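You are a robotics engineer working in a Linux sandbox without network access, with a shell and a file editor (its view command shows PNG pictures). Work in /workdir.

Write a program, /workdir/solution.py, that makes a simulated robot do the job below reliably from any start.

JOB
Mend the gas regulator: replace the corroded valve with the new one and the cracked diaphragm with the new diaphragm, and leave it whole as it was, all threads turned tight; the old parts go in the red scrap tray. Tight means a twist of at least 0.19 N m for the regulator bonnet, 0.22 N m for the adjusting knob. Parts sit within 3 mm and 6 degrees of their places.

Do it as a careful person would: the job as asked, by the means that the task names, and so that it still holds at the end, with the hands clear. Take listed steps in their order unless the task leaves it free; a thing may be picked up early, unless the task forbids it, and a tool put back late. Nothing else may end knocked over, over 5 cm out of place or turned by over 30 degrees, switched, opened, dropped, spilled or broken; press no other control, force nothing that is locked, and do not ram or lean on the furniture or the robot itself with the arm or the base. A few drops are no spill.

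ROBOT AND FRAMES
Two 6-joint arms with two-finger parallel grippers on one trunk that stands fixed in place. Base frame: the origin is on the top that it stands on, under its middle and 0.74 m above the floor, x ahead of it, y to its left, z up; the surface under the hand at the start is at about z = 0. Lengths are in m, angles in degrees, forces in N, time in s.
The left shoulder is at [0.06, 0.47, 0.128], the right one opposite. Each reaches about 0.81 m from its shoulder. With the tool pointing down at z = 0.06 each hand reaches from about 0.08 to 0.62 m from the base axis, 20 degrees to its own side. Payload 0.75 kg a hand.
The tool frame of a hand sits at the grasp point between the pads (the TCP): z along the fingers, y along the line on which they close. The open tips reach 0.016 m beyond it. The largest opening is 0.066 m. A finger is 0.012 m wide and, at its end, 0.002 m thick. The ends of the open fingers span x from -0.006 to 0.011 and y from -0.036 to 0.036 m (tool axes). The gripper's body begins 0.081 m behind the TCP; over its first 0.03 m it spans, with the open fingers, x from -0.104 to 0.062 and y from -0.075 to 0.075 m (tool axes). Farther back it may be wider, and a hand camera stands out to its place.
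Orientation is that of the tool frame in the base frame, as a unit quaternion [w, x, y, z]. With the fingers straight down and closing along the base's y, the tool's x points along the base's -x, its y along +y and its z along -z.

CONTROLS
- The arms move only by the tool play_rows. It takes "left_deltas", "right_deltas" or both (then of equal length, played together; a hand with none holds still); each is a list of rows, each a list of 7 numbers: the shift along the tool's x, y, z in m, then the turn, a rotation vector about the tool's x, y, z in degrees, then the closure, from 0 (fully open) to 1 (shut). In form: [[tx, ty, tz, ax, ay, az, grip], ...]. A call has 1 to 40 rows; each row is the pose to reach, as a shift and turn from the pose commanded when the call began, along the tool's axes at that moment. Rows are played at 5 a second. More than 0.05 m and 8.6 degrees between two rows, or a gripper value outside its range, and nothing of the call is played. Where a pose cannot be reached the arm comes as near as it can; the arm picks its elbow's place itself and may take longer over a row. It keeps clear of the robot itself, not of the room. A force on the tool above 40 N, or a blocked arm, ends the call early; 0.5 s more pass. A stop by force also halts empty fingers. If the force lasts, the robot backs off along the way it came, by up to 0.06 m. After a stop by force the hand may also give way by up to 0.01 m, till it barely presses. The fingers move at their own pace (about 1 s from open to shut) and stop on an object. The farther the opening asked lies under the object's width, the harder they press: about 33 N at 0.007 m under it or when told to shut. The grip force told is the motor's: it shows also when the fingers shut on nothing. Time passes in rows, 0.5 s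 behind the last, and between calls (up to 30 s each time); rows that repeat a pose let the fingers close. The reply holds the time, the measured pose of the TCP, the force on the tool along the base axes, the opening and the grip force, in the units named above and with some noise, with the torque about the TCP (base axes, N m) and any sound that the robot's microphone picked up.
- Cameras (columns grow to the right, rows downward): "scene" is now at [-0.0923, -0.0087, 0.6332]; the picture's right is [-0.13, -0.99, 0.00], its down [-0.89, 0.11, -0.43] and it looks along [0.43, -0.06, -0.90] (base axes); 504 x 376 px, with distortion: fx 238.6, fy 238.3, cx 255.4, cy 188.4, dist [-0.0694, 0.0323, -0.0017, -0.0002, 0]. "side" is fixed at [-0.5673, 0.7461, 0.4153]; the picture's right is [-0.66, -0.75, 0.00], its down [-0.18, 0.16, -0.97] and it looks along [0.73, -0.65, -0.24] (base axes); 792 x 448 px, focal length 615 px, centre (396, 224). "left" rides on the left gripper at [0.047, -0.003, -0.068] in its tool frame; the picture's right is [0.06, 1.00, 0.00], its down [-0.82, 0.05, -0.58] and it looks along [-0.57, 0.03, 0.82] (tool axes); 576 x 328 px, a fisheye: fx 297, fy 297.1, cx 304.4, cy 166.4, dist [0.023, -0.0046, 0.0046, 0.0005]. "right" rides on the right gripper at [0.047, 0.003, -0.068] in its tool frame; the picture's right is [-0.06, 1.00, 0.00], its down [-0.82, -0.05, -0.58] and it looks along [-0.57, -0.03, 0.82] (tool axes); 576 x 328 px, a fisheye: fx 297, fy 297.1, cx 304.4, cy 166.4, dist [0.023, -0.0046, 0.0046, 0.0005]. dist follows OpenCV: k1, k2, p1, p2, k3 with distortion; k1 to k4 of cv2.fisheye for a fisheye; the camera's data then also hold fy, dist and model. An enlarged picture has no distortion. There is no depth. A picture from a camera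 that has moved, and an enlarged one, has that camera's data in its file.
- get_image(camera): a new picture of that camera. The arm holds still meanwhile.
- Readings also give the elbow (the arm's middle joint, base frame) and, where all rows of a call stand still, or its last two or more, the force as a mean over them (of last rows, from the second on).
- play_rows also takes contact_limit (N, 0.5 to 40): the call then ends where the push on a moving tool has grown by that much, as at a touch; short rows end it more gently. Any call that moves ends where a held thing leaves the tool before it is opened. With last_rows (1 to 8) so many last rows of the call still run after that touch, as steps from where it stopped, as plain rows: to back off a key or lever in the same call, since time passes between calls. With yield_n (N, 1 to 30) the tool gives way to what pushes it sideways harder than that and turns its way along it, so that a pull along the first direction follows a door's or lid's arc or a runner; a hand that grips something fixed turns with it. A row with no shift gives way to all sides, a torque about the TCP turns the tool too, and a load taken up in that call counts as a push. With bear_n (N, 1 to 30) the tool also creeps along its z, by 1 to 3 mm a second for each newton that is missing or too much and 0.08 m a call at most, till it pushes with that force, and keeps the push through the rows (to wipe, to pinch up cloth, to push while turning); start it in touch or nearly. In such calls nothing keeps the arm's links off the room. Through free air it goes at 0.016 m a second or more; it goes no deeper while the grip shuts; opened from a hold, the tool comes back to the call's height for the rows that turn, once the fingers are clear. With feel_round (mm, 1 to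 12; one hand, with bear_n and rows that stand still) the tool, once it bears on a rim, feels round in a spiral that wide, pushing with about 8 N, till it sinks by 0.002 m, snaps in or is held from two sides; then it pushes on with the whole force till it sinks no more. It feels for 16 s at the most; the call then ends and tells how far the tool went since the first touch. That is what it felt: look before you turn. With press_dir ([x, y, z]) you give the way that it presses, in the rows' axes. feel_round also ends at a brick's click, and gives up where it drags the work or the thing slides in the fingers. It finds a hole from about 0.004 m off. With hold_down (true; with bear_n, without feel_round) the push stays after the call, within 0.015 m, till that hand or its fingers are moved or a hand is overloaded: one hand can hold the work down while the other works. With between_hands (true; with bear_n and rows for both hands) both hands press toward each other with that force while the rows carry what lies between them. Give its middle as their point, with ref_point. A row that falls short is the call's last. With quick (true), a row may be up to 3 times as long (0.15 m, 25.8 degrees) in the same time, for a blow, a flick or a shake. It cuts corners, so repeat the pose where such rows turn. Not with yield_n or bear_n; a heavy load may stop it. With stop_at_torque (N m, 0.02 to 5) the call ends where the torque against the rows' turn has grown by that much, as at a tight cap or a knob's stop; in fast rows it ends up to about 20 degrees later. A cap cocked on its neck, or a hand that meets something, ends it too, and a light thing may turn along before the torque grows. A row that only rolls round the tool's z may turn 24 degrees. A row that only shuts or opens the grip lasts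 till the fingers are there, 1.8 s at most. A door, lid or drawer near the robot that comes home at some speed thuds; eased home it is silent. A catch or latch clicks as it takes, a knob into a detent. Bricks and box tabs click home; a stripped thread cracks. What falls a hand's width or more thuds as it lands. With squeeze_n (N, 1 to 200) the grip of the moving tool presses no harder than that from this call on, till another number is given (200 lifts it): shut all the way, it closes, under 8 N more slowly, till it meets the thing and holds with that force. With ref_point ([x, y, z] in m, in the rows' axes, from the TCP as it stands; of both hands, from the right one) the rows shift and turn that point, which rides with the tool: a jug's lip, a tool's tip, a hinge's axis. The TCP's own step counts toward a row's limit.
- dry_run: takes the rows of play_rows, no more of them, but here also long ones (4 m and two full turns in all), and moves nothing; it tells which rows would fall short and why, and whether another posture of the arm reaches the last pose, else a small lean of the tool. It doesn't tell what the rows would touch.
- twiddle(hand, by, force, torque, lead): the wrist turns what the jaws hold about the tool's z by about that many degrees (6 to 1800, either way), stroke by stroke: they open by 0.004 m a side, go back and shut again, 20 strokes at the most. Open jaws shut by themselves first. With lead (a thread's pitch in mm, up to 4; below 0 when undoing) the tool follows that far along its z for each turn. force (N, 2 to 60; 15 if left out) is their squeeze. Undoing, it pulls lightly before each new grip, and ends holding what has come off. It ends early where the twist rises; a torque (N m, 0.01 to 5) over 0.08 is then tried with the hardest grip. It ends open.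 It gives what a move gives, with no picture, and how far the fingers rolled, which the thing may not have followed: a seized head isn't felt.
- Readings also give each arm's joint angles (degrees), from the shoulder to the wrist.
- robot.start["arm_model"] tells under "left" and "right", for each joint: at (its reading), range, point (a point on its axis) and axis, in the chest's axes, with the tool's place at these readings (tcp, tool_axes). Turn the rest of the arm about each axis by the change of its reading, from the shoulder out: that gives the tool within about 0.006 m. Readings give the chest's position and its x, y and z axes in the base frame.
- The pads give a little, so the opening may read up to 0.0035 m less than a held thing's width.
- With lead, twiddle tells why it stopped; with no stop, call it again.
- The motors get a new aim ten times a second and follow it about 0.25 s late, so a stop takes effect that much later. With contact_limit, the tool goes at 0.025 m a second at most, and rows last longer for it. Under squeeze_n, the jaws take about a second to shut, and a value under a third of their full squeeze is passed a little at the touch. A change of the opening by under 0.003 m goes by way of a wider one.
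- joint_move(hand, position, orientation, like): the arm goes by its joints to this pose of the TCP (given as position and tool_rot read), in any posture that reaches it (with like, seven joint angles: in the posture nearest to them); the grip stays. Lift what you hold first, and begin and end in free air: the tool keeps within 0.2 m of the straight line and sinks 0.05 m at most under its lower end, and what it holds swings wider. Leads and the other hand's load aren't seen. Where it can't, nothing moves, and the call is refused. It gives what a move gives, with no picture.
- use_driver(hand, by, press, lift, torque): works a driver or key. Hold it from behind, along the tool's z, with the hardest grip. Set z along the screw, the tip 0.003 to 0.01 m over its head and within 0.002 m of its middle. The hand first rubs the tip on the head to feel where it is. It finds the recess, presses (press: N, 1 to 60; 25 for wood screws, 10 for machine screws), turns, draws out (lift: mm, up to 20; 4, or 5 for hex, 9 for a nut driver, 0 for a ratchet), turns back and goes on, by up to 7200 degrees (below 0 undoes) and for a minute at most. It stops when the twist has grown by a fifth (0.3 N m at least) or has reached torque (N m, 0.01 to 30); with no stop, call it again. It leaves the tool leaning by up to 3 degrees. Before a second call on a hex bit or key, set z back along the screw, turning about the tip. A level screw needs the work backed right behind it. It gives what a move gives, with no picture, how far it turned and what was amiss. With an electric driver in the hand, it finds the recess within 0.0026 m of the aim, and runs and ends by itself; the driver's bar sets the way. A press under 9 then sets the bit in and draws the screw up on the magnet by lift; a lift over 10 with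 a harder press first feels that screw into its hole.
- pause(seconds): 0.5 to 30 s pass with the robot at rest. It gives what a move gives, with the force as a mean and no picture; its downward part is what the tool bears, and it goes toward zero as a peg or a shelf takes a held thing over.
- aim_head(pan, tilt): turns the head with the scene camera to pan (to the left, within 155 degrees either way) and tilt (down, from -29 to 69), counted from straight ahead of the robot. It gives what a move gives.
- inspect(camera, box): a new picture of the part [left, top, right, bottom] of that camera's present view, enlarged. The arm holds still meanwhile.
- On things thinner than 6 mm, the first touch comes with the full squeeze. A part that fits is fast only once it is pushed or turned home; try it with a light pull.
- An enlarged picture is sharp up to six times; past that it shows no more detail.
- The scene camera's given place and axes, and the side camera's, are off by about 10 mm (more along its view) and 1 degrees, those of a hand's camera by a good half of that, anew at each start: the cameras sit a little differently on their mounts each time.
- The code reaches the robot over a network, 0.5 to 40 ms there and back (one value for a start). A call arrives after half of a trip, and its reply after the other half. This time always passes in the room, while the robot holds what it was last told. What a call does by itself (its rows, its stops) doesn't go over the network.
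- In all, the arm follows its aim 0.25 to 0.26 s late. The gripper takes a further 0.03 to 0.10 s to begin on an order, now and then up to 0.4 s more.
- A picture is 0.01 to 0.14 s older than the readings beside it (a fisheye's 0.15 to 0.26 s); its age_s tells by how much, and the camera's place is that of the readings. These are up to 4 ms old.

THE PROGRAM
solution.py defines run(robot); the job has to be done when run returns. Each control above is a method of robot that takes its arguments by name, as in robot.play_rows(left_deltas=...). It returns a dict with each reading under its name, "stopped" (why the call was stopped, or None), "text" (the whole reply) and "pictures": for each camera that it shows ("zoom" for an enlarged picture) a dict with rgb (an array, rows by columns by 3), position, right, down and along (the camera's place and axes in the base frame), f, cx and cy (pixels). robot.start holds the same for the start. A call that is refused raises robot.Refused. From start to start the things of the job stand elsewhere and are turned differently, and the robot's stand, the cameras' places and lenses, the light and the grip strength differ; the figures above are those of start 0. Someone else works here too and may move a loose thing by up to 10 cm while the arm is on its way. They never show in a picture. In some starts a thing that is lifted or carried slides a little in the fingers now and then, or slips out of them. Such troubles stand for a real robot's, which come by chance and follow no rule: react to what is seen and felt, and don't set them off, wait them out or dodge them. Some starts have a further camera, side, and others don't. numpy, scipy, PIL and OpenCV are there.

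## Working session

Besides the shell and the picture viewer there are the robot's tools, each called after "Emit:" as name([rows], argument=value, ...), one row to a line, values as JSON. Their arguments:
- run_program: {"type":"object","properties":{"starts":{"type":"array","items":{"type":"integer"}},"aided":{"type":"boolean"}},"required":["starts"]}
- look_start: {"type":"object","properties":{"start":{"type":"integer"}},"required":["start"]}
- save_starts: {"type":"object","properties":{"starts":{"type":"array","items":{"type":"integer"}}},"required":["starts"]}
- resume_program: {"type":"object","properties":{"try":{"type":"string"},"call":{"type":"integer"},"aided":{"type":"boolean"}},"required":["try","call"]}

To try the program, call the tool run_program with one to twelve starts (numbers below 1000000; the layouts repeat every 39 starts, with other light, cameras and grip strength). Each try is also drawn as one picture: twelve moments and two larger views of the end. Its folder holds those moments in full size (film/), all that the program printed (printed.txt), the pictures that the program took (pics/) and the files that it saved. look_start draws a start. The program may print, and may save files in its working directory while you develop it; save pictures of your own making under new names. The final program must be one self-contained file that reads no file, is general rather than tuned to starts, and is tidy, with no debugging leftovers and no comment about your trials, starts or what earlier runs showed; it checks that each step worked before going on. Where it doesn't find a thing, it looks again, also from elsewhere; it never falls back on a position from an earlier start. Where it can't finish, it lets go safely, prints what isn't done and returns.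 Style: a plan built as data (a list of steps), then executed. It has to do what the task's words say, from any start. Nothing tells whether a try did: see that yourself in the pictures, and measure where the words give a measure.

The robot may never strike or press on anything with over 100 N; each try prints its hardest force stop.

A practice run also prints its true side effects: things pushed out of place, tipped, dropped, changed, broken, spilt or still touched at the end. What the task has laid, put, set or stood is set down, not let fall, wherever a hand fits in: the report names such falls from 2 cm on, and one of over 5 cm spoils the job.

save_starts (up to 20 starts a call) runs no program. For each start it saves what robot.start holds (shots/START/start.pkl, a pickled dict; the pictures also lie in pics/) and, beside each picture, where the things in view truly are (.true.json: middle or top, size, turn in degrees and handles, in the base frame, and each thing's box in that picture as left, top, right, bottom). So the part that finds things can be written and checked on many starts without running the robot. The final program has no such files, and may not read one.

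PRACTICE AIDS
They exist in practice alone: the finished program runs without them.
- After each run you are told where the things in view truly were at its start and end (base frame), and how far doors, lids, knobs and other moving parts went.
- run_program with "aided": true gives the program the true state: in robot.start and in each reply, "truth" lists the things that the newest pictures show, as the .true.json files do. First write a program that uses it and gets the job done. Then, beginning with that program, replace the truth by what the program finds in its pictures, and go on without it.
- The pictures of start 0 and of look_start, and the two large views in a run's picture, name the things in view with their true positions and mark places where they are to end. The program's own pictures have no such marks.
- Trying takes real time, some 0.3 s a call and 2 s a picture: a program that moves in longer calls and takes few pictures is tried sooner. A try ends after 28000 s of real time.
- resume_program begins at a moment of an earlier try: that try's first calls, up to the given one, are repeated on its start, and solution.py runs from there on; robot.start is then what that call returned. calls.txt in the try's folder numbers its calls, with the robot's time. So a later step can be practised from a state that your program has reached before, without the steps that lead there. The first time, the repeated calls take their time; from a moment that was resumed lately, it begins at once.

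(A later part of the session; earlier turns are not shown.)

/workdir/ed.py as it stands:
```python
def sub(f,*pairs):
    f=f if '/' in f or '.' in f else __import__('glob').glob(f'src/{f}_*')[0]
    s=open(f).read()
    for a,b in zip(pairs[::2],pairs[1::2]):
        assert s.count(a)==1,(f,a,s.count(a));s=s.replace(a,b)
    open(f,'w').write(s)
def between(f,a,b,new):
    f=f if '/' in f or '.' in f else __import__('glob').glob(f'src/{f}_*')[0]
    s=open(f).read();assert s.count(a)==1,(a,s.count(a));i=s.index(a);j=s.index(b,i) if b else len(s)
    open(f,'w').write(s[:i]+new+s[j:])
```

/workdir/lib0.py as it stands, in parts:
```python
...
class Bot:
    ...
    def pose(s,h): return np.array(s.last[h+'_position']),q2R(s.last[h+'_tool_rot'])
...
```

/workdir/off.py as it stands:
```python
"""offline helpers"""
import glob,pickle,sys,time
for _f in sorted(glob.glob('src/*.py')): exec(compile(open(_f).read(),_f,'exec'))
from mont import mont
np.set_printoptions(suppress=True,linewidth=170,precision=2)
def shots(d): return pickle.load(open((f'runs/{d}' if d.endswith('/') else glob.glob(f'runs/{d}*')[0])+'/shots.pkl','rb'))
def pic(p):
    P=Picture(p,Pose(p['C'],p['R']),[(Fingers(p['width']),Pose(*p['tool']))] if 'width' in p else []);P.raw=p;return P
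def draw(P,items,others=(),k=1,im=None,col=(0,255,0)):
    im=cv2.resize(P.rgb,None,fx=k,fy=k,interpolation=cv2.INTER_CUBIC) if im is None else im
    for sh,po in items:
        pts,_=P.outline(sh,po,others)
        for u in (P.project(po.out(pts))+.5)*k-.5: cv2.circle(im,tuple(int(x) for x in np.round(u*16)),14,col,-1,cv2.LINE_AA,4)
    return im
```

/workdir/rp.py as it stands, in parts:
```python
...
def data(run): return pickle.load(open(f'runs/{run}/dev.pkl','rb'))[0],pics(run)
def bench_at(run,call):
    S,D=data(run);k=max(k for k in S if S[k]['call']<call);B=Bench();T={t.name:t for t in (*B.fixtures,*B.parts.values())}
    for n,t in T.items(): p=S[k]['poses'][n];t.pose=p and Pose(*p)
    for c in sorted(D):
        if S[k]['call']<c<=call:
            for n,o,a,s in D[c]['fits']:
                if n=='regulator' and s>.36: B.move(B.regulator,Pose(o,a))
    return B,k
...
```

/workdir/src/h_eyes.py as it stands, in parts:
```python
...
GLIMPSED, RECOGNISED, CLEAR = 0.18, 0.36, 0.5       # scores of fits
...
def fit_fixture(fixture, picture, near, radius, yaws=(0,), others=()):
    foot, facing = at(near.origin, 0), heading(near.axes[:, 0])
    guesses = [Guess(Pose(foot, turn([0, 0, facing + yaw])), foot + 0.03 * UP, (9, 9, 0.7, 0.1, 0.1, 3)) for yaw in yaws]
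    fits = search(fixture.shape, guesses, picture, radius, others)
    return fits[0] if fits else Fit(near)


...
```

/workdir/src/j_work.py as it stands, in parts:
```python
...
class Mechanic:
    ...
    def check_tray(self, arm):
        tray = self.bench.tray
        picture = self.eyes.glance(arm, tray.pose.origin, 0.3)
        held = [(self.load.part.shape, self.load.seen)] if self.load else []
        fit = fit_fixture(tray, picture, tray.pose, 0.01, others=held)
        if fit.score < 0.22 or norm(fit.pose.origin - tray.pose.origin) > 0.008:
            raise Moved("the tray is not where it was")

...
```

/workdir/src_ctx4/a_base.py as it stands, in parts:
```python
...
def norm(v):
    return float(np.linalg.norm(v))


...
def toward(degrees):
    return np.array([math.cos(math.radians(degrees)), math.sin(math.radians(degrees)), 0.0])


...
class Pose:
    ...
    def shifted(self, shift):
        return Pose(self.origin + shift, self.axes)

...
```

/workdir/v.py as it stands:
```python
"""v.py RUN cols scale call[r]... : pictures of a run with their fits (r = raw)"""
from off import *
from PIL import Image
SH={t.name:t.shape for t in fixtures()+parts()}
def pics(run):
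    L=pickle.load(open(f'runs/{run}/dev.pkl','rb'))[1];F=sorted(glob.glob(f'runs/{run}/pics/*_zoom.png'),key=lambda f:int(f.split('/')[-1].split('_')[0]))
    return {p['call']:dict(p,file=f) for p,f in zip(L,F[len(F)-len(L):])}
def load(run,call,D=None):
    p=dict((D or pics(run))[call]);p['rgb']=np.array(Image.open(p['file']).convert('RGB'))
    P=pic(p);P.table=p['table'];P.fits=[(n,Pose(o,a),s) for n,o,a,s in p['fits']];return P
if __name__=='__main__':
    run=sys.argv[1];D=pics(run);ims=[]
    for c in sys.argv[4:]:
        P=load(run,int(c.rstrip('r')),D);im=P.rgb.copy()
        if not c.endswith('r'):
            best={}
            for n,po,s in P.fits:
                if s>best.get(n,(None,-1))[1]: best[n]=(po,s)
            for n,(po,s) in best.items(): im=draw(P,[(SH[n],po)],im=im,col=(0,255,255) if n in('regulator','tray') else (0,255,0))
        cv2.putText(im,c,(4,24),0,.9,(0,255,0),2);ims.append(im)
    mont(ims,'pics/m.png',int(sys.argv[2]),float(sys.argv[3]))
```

```bash
cd /workdir && cat tmp.py; echo ------; cat rp.py; echo ------; cat dev.py; echo ------; cat faults.py; echo -----; cat mk.py; ls runs
```

```text
from t9 import *
ims=[]
for s in (0,7):
    W=world(s);t=T(s);tr=t['red scrap tray'];po=Pose(at(tr['centre'],0)+({0:[-.003,0,0],7:[-.006,-.002,0]}[s]),turn([0,0,tr['yaw']]))
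    c=[]
    for p in W[1:]:
        P=pic(p)
        X=po.out(lattice([-.08,.08],[-.065,.065],[0,.028]))
        if P.shows(X).sum()>=7: c.append((P.scale(po.origin),P,X))
    for sc,P,X in sorted(c,key=lambda x:-x[0])[:2]:
        im=draw(P,[(TRAY,po)],k=3);u=P.project(X)*3;a=np.maximum(u.min(0)-15,0).astype(int);b=(u.max(0)+15).astype(int)
        im=im[a[1]:b[1],a[0]:b[0]];k=700/max(im.shape[:2]);ims.append(cv2.resize(im,None,fx=k,fy=k))
mont(ims,'pics/m.png',2,1)
------
"""offline replay helpers: bench state at a call"""
from v import *
from functools import lru_cache
@lru_cache(None)
def data(run): return pickle.load(open(f'runs/{run}/dev.pkl','rb'))[0],pics(run)
def bench_at(run,call):
    S,D=data(run);k=max(k for k in S if S[k]['call']<call);B=Bench();T={t.name:t for t in (*B.fixtures,*B.parts.values())}
    for n,t in T.items(): p=S[k]['poses'][n];t.pose=p and Pose(*p)
    for c in sorted(D):
        if S[k]['call']<c<=call:
            for n,o,a,s in D[c]['fits']:
                if n=='regulator' and s>.36: B.move(B.regulator,Pose(o,a))
    return B,k
class Fake(Chain):
    width=OPENING
    tool=property(lambda s:s.tool_at(s.q))
def fakes():
    arms=[Fake('right'),Fake('left')]
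    for a in arms: a.q=posture(a,*HOME)
    return arms
def best_fit(run,call,name):
    F=[(s,Pose(o,a)) for n,o,a,s in data(run)[1][call]['fits'] if n==name];return max(F,key=lambda f:f[0])[1]
------


# ================= development harness (not part of the final program) =================
import pickle, time as _time, base64, traceback, zlib
np.set_printoptions(suppress=True, linewidth=200, precision=2)
LOG = open('log.txt', 'w')
CALLS = [0]; PICS = []; LAST = {}
def log(*a): print(f'[{CALLS[0]}]', *a, file=LOG, flush=True)
def mm(v): return np.round(np.asarray(v) * 1000, 1)
def pstr(p): return 'None' if p is None else f'{mm(p.origin)} tilt {p.tilt:.1f}@{heading(p.axis):.0f}'
class Spy:
    def __init__(s, robot): s.r = robot; s.start = robot.start; s.Refused = robot.Refused
    def play_rows(s, **k):
        CALLS[0] += 1
        r = (s.trouble(k) if hasattr(s, 'trouble') else None) or s.r.play_rows(**k); LAST['r'] = r
        keys = ('time', 'left', 'right', 'chest', 'head')
        x = ' | '.join(l for l in r['text'].split('\n') if l and not l.startswith(keys))
        if r['stopped'] or 'sound' in x.lower() or 'heard' in x.lower(): log('  REPLY', r['stopped'], x[:300])
        return r
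    def inspect(s, **k):
        CALLS[0] += 1
        r = s.r.inspect(**k); LAST['truth'] = r.get('truth'); return r
def wrap_method(cls, name, after):
    f = getattr(cls, name)
    def g(self, *a, **k):
        t = _time.process_time(); r = f(self, *a, **k); after(self, r, _time.process_time() - t, *a, **k); return r
    setattr(cls, name, g)
def _took(self, P, t, arm, box):
    P.call = CALLS[0]
    PICS.append(dict(call=CALLS[0], hand=arm.hand if arm else 'scene', C=P.camera.origin, R=P.camera.axes, table=P.table, f=P.zoom['f'], cx=P.zoom['cx'], cy=P.zoom['cy'],
                     truth=LAST.get('truth'), fits=[], **(dict(width=arm.width, tool=(arm.tool.origin, arm.tool.axes), q=arm.q) if arm else {})))
wrap_method(Eyes, 'take', _took)
def _followed(a, r, t, joints, *x, **k):
    e = a.tool.origin - a.tool_at(joints[-1]).origin
    log(f'      {a.hand[0]} n{len(joints)} at {mm(a.tool.origin)} err {mm(e)} q5 {math.degrees(a.q[5]):.0f} F {a.force} Tz {a.torque[2]:.2f} w {a.width*1000:.1f}')
wrap_method(Arm, 'follow', _followed)
wrap_method(Arm, 'nudge', lambda a, r, t, pose: log(f'      {a.hand[0]} nudge at {mm(a.tool.origin)} err {mm(a.tool.origin - pose.origin)} tilt {angle(a.tool.axis, pose.axis):.1f} F {a.force} w {a.width*1000:.1f}'))
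wrap_method(Arm, 'open_to', lambda a, r, t, w: log(f'     open {w*1000:.0f} -> {a.width*1000:.1f} at {mm(a.tool.origin)} Tz {a.torque[2]:.2f}'))
wrap_method(Arm, 'creep', lambda a, r, t, pose, *x: log(f'    creep {r} miss {mm(a.tool.origin - pose.origin)}'))
def _tstr(p): return f'{mm(p.origin)} yaw {heading(-p.axes[:,0]):.0f} lean {180-p.tilt:.0f}'
wrap_method(Planner, 'grasp', lambda s, r, t, part, goal: log(f'  grasp {part.name} {r[0].hand} {_tstr(r[1])} rise {r[2]*1000:.0f} w {r[3]*1000:.0f} cpu {t:.1f}'))
_recognise, _fit_fixture = recognise, fit_fixture
def _note(picture, name, fit):
    if fit.pose is not None: [p for p in PICS if p['call'] == picture.call][0]['fits'].append((name, fit.pose.origin, fit.pose.axes, fit.score))
def recognise(part, picture, poses, radius, others, trust, tool=None):
    f = _recognise(part, picture, poses, radius, others, trust, tool); _note(picture, part.name, f)
    tr = [t for t in LAST.get('truth') or [] if t['name'].endswith(part.name.split()[-1]) and (' ' not in part.name or t['name'] == part.name)]
    log(f'   see {part.name} n{len(poses)} {f.score:.2f} {pstr(f.pose)}', f'inhand {mm(tool.relate(f.pose).origin)} slant {angle(tool.axis, -f.pose.axis):.1f}' if tool and f.pose else '',
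        *[f"TRUE {t['centre']} t{t['tilt']}" for t in tr])
    return f
def fit_fixture(fixture, picture, near, *a, **k):
    f = _fit_fixture(fixture, picture, near, *a, **k); _note(picture, fixture.name, f)
    log(f'   fit {fixture.name} {f.score:.2f} {mm(f.pose.origin)} yaw {heading(f.pose.axes[:,0]):.1f}'); return f
_recover = Mechanic.recover
def _rec(self, m): log('  MISHAP', m); return _recover(self, m)
Mechanic.recover = _rec
def state_of(m):
    P = lambda p: None if p is None else (p.origin, p.axes)
    return dict(arms=[dict(zeros=a.zeros, longer=a.longer, mount=P(a.mount), aim=a.aim, drift=a.drift, closure=a.closure, table=m.eyes.tables.get(a)) for a in m.arms],
                scene=P(m.eyes.scene), table=m.eyes.tables.get(None), lens={k: m.eyes.lens[k] for k in ('f', 'cx', 'cy')},
                poses={t.name: P(t.pose) for t in (*m.bench.fixtures, *m.bench.parts.values())}, busy=m.busy and m.busy.hand, call=CALLS[0])
def restore(m, s):
    P = lambda p: None if p is None else Pose(*p)
    for a, d in zip(m.arms, s['arms']):
        a.zeros, a.longer, a.mount, a.aim, a.drift, a.closure = d['zeros'], d['longer'], P(d['mount']), d['aim'], d['drift'], d['closure']; m.eyes.tables[a] = d['table']
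        if s['busy'] == a.hand: m.busy = a
    m.eyes.scene, m.eyes.tables[None], m.eyes.lens = P(s['scene']), s['table'], dict(s['lens'], rgb=np.zeros((376, 504, 3)))
    for t in (*m.bench.fixtures, *m.bench.parts.values()): t.pose = P(s['poses'][t.name])
    CALLS[0] = s['call']
STATES = {}
_init = Mechanic.__init__
def _mechanic(self, robot):
    if RESUME: robot.start = dict(robot.start, pictures={'scene': dict(position=[0, 0, 0], right=[1, 0, 0], down=[0, 1, 0], along=[0, 0, 1])})
    _init(self, robot)
    if RESUME: restore(self, pickle.loads(zlib.decompress(base64.b64decode(RESUME))))
Mechanic.__init__ = _mechanic
def _step(k, title, step):
    def go(m, *a):
        STATES[k] = state_of(m); log(f'STEP {k} {title}  real {_time.time() - T0:.0f}s cpu {_time.process_time():.0f}s')
        return step(m, *a)
    return go
_run = run
def run(robot):
    global PLAN, T0
    T0 = _time.time()
    PLAN = [(t, _step(k, t, s), *a) for k, (t, s, *a) in enumerate(PLAN)][FIRST:LAST_STEP]
    try: _run(Spy(robot))
    except Exception: log(traceback.format_exc()); print(traceback.format_exc()[-700:])
    finally:
        log(f'END real {_time.time() - T0:.0f}s'); pickle.dump((STATES, PICS), open('dev.pkl', 'wb'))
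------

import random
RNG = random.Random(); FAULTS = {}; MECH = []; COUNT = {}
_init2 = Mechanic.__init__
def _m2(self, robot):
    _init2(self, robot); MECH.append(self)
    RNG.seed(int(abs(robot.start['right_position'][0]) * 1e4) + int(abs(robot.start['left_position'][1]) * 1e4) * 7 + SALT)
    if not RESUME:
        for k in RNG.sample(range(4, 16), NFAULT): FAULTS[k] = RNG.choice(['lift', 'carry', 'carry']), RNG.random()
    log('FAULTS', FAULTS)
Mechanic.__init__ = _m2
def _trouble(s, k):
    m = MECH[0]; step = max(STATES)
    if step not in FAULTS or not m.load: return None
    key = m.load.arm.hand + '_deltas'; rows = k.get(key); kind, frac = FAULTS[step]
    if not rows or rows[-1][6] < 0.99: return None
    if kind == 'lift' and step != 4:
        COUNT[step] = COUNT.get(step, 0) + 1
        if COUNT[step] < 2 + int(frac * 3): return None
        j = 0
    elif len(rows) < 8: return None
    else: j = int(frac * (len(rows) - 4))
    del FAULTS[step]
    c = max(1 - (m.load.width + 0.007) / OPENING, 0)
    s.r.play_rows(**{key: rows[:j + 1] + [r[:6] + [c] for r in rows[j + 1:j + 3]]})
    r = s.r.play_rows(**{key: [[0, 0, 0, 0, 0, 0, 1.0]]})
    log('  INJECT', kind, m.load.part.name, 'row', j, 'of', len(rows))
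    return dict(r, stopped='the held thing left the tool (injected)')
Spy.trouble = _trouble
SALT, NFAULT = 0, 3
-----
"""mk.py [last_step] [run first_step]: builds solution.py with the harness; mk.py final: without it"""
import sys,glob,pickle,base64,zlib
src=''.join(open(f).read() for f in sorted(glob.glob('src/*.py')))
a=sys.argv[1:]
if a!=['final']:
    last=int(a[0]) if a else 99;first=0;res=''
    if len(a)>1:
        first=int(a[2]);st=pickle.load(open(f'runs/{a[1]}/dev.pkl','rb'))[0][first]
        res=base64.b64encode(zlib.compress(pickle.dumps(st))).decode();print('resume at call',st['call'])
    src+=open('dev.py').read()+f'\nFIRST,LAST_STEP,RESUME={first},{last},{res!r}\n'
    if glob.glob('patch.py'): src+=open('patch.py').read()
open('solution.py','w').write(src);compile(src,'solution.py','exec')
002_start11
003_start0
004_start0
005_start0
005_start2
005_start8
006_start0
006_start2
007_start0
008_start0
009_start0
010_start0
011_start0
012_start0
013_start0
014_start0
015_start0
016_start0
017_start0
017_start10
017_start13
017_start15
017_start18
017_start2
017_start3
017_start4
017_start7
017_start9
018_start0
019_start1
019_start15
019_start4
020_start0
021_start1
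021_start10
021_start13
021_start15
021_start18
021_start19
021_start2
021_start3
021_start4
021_start5
021_start7
021_start9
022_start1
023_start0
023_start11
023_start12
023_start13
023_start14
023_start15
023_start16
023_start17
023_start18
023_start6
023_start7
023_start8
```

```bash
cd /workdir && cat > t29.py <<'EOF'
from rp import *
import glob
rng=np.random.default_rng(0)
for run in sorted(glob.glob('runs/021_*')+glob.glob('runs/023_*')):
    run=run[5:];S,D=data(run)
    for c in sorted(D):
        d=D[c]
        if d['hand']!='scene' and any(f[0]=='tray' for f in d['fits']):
            B,k=bench_at(run,c);P=picture(run,c) if 'picture' in globals() else None
            print(run,c,[round(f[3],2) for f in d['fits']])
            break
    break
EOF
sed -n 1,40p v.py
```

```text
"""v.py RUN cols scale call[r]... : pictures of a run with their fits (r = raw)"""
from off import *
from PIL import Image
SH={t.name:t.shape for t in fixtures()+parts()}
def pics(run):
    L=pickle.load(open(f'runs/{run}/dev.pkl','rb'))[1];F=sorted(glob.glob(f'runs/{run}/pics/*_zoom.png'),key=lambda f:int(f.split('/')[-1].split('_')[0]))
    return {p['call']:dict(p,file=f) for p,f in zip(L,F[len(F)-len(L):])}
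def load(run,call,D=None):
    p=dict((D or pics(run))[call]);p['rgb']=np.array(Image.open(p['file']).convert('RGB'))
    P=pic(p);P.table=p['table'];P.fits=[(n,Pose(o,a),s) for n,o,a,s in p['fits']];return P
if __name__=='__main__':
    run=sys.argv[1];D=pics(run);ims=[]
    for c in sys.argv[4:]:
        P=load(run,int(c.rstrip('r')),D);im=P.rgb.copy()
        if not c.endswith('r'):
            best={}
            for n,po,s in P.fits:
                if s>best.get(n,(None,-1))[1]: best[n]=(po,s)
            for n,(po,s) in best.items(): im=draw(P,[(SH[n],po)],im=im,col=(0,255,255) if n in('regulator','tray') else (0,255,0))
        cv2.putText(im,c,(4,24),0,.9,(0,255,0),2);ims.append(im)
    mont(ims,'pics/m.png',int(sys.argv[2]),float(sys.argv[3]))
```

```bash
cd /workdir && cat > t29.py <<'EOF'
from rp import *
import glob
rng=np.random.default_rng(0);R=[]
for run in sorted(glob.glob('runs/021_*')+glob.glob('runs/023_*')):
    run=run[5:];S,D=data(run)
    for c in sorted(D):
        d=D[c]
        if d['hand']!='scene' and any(f[0]=='tray' for f in d['fits']):
            B,k=bench_at(run,c);P=load(run,c,D);tr=B.tray
            a=fit_fixture(tr,P,tr.pose,0.01);b=fit_fixture(tr,P,tr.pose,0.06)
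            w=[]
            for _ in range(4):
                sh=toward(rng.uniform(0,360))*rng.uniform(.02,.1);po=tr.pose.shifted(sh)
                f=fit_fixture(tr,P,po,0.06);w.append((f.score,norm(f.pose.origin-po.origin)))
            print(run,c,f'{a.score:.2f} {norm(a.pose.origin-tr.pose.origin)*1e3:.1f} | {b.score:.2f} {norm(b.pose.origin-tr.pose.origin)*1e3:.1f} |',' '.join(f'{s:.2f}/{d*1e3:.0f}' for s,d in w))
EOF
python3 t29.py
```

```text
021_start1 272 0.48 0.6 | 0.48 0.6 | 0.23/6 0.47/26 0.22/50 0.02/9
021_start1 298 0.31 0.8 | 0.31 0.8 | 0.03/58 0.33/17 0.26/19 0.28/11
021_start10 278 0.40 1.2 | 0.40 1.2 | 0.11/70 0.42/54 0.15/45 0.09/41
021_start10 307 0.31 2.2 | 0.31 2.2 | 0.12/41 0.12/55 0.17/9 0.14/12
021_start13 268 0.35 1.5 | 0.35 1.5 | 0.15/57 0.15/51 0.05/61 0.16/4
021_start13 293 0.25 0.7 | 0.25 0.7 | 0.22/60 0.14/63 0.07/37 0.15/9
021_start18 276 0.39 2.0 | 0.39 2.0 | 0.13/54 0.10/23 0.22/11 0.30/38
021_start18 304 0.31 1.7 | 0.31 1.7 | 0.08/91 0.26/1 0.08/60 0.10/57
021_start19 281 0.39 1.2 | 0.39 1.2 | 0.03/39 0.09/78 0.29/26 0.08/8
021_start19 309 0.31 1.2 | 0.31 1.2 | 0.12/49 0.05/63 0.04/28 0.15/63
021_start2 289 0.38 1.0 | 0.38 1.0 | 0.32/60 0.10/58 0.09/125 0.05/79
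021_start2 316 0.27 1.0 | 0.27 1.0 | 0.05/126 0.06/69 0.04/80 0.04/86
021_start3 277 0.43 0.8 | 0.43 0.8 | 0.12/24 0.03/17 0.23/45 0.19/30
021_start3 303 0.30 0.7 | 0.30 0.7 | 0.14/143 0.19/90 0.05/73 0.20/25
021_start4 273 0.41 0.6 | 0.41 0.6 | 0.27/18 0.11/47 0.10/35 0.41/25
021_start4 304 0.52 0.5 | 0.52 0.5 | 0.14/9 0.17/53 0.18/10 0.35/20
021_start5 269 0.38 1.1 | 0.38 1.1 | 0.23/40 0.20/68 0.05/12 0.17/43
021_start5 296 0.42 0.9 | 0.42 0.9 | 0.12/53 0.13/18 0.18/60 0.21/25
021_start7 256 0.41 0.7 | 0.41 0.7 | 0.11/100 0.02/16 0.09/128 0.24/6
021_start7 282 0.34 0.7 | 0.34 0.7 | 0.11/46 0.09/72 0.13/18 0.11/25
021_start9 298 0.43 0.8 | 0.43 0.8 | 0.33/48 0.07/68 0.12/30 0.11/66
021_start9 325 0.34 0.5 | 0.34 0.5 | 0.06/16 0.10/27 0.08/51 0.06/45
023_start11 260 0.34 1.6 | 0.34 1.6 | 0.08/38 0.16/75 0.19/37 0.09/56
023_start11 285 0.44 1.3 | 0.44 1.3 | 0.26/20 0.18/70 0.16/55 0.23/30
023_start12 307 0.39 0.7 | 0.39 0.7 | 0.19/6 0.13/98 0.17/80 0.11/94
023_start14 273 0.27 0.7 | 0.27 0.7 | 0.25/25 0.12/29 0.12/3 0.11/35
023_start14 298 0.46 0.7 | 0.46 0.7 | 0.02/15 0.38/52 0.18/55 0.14/21
023_start15 304 0.45 0.4 | 0.45 0.4 | 0.13/34 0.03/47 0.22/16 0.33/9
023_start15 329 0.37 0.5 | 0.37 0.5 | 0.07/45 0.08/42 0.18/54 0.31/59
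023_start16 300 0.52 1.5 | 0.52 1.5 | 0.12/39 0.40/45 0.14/15 0.28/32
023_start16 328 0.27 1.4 | 0.27 1.4 | 0.11/68 0.04/105 0.16/58 0.17/8
023_start17 302 0.38 0.2 | 0.38 0.2 | 0.24/87 0.23/32 0.20/64 0.22/38
023_start18 251 0.33 1.3 | 0.33 1.3 | 0.34/14 0.08/23 0.34/39 0.19/28
023_start18 275 0.31 1.8 | 0.31 1.8 | 0.11/141 0.07/34 0.11/28 0.09/26
023_start7 298 0.42 1.6 | 0.42 1.6 | 0.09/70 0.16/66 0.29/54 0.18/86
023_start7 322 0.43 0.8 | 0.43 0.8 | 0.09/11 0.25/50 0.15/60 0.07/65
023_start8 275 0.41 0.8 | 0.41 0.8 | 0.29/27 0.34/18 0.19/42 0.35/65
023_start8 301 0.28 1.2 | 0.28 1.2 | 0.07/140 0.11/40 0.21/50 0.11/22
```

```bash
cd /workdir && python3 - <<'EOF'
from ed import *
sub('j','''fit_fixture(tray, picture, tray.pose, 0.01, others=held)
        if fit.score < 0.22 or norm(fit.pose.origin - tray.pose.origin) > 0.008:''','''fit_fixture(tray, picture, tray.pose, 0.06, others=held)
        if fit.score < GLIMPSED or norm(fit.pose.origin - tray.pose.origin) > 0.005:''')
EOF
sed -i 's/^SALT, NFAULT = .*/SALT, NFAULT = 0, 3/' faults.py && cp faults.py patch.py && python3 mk.py
```

```text
(no output)
```

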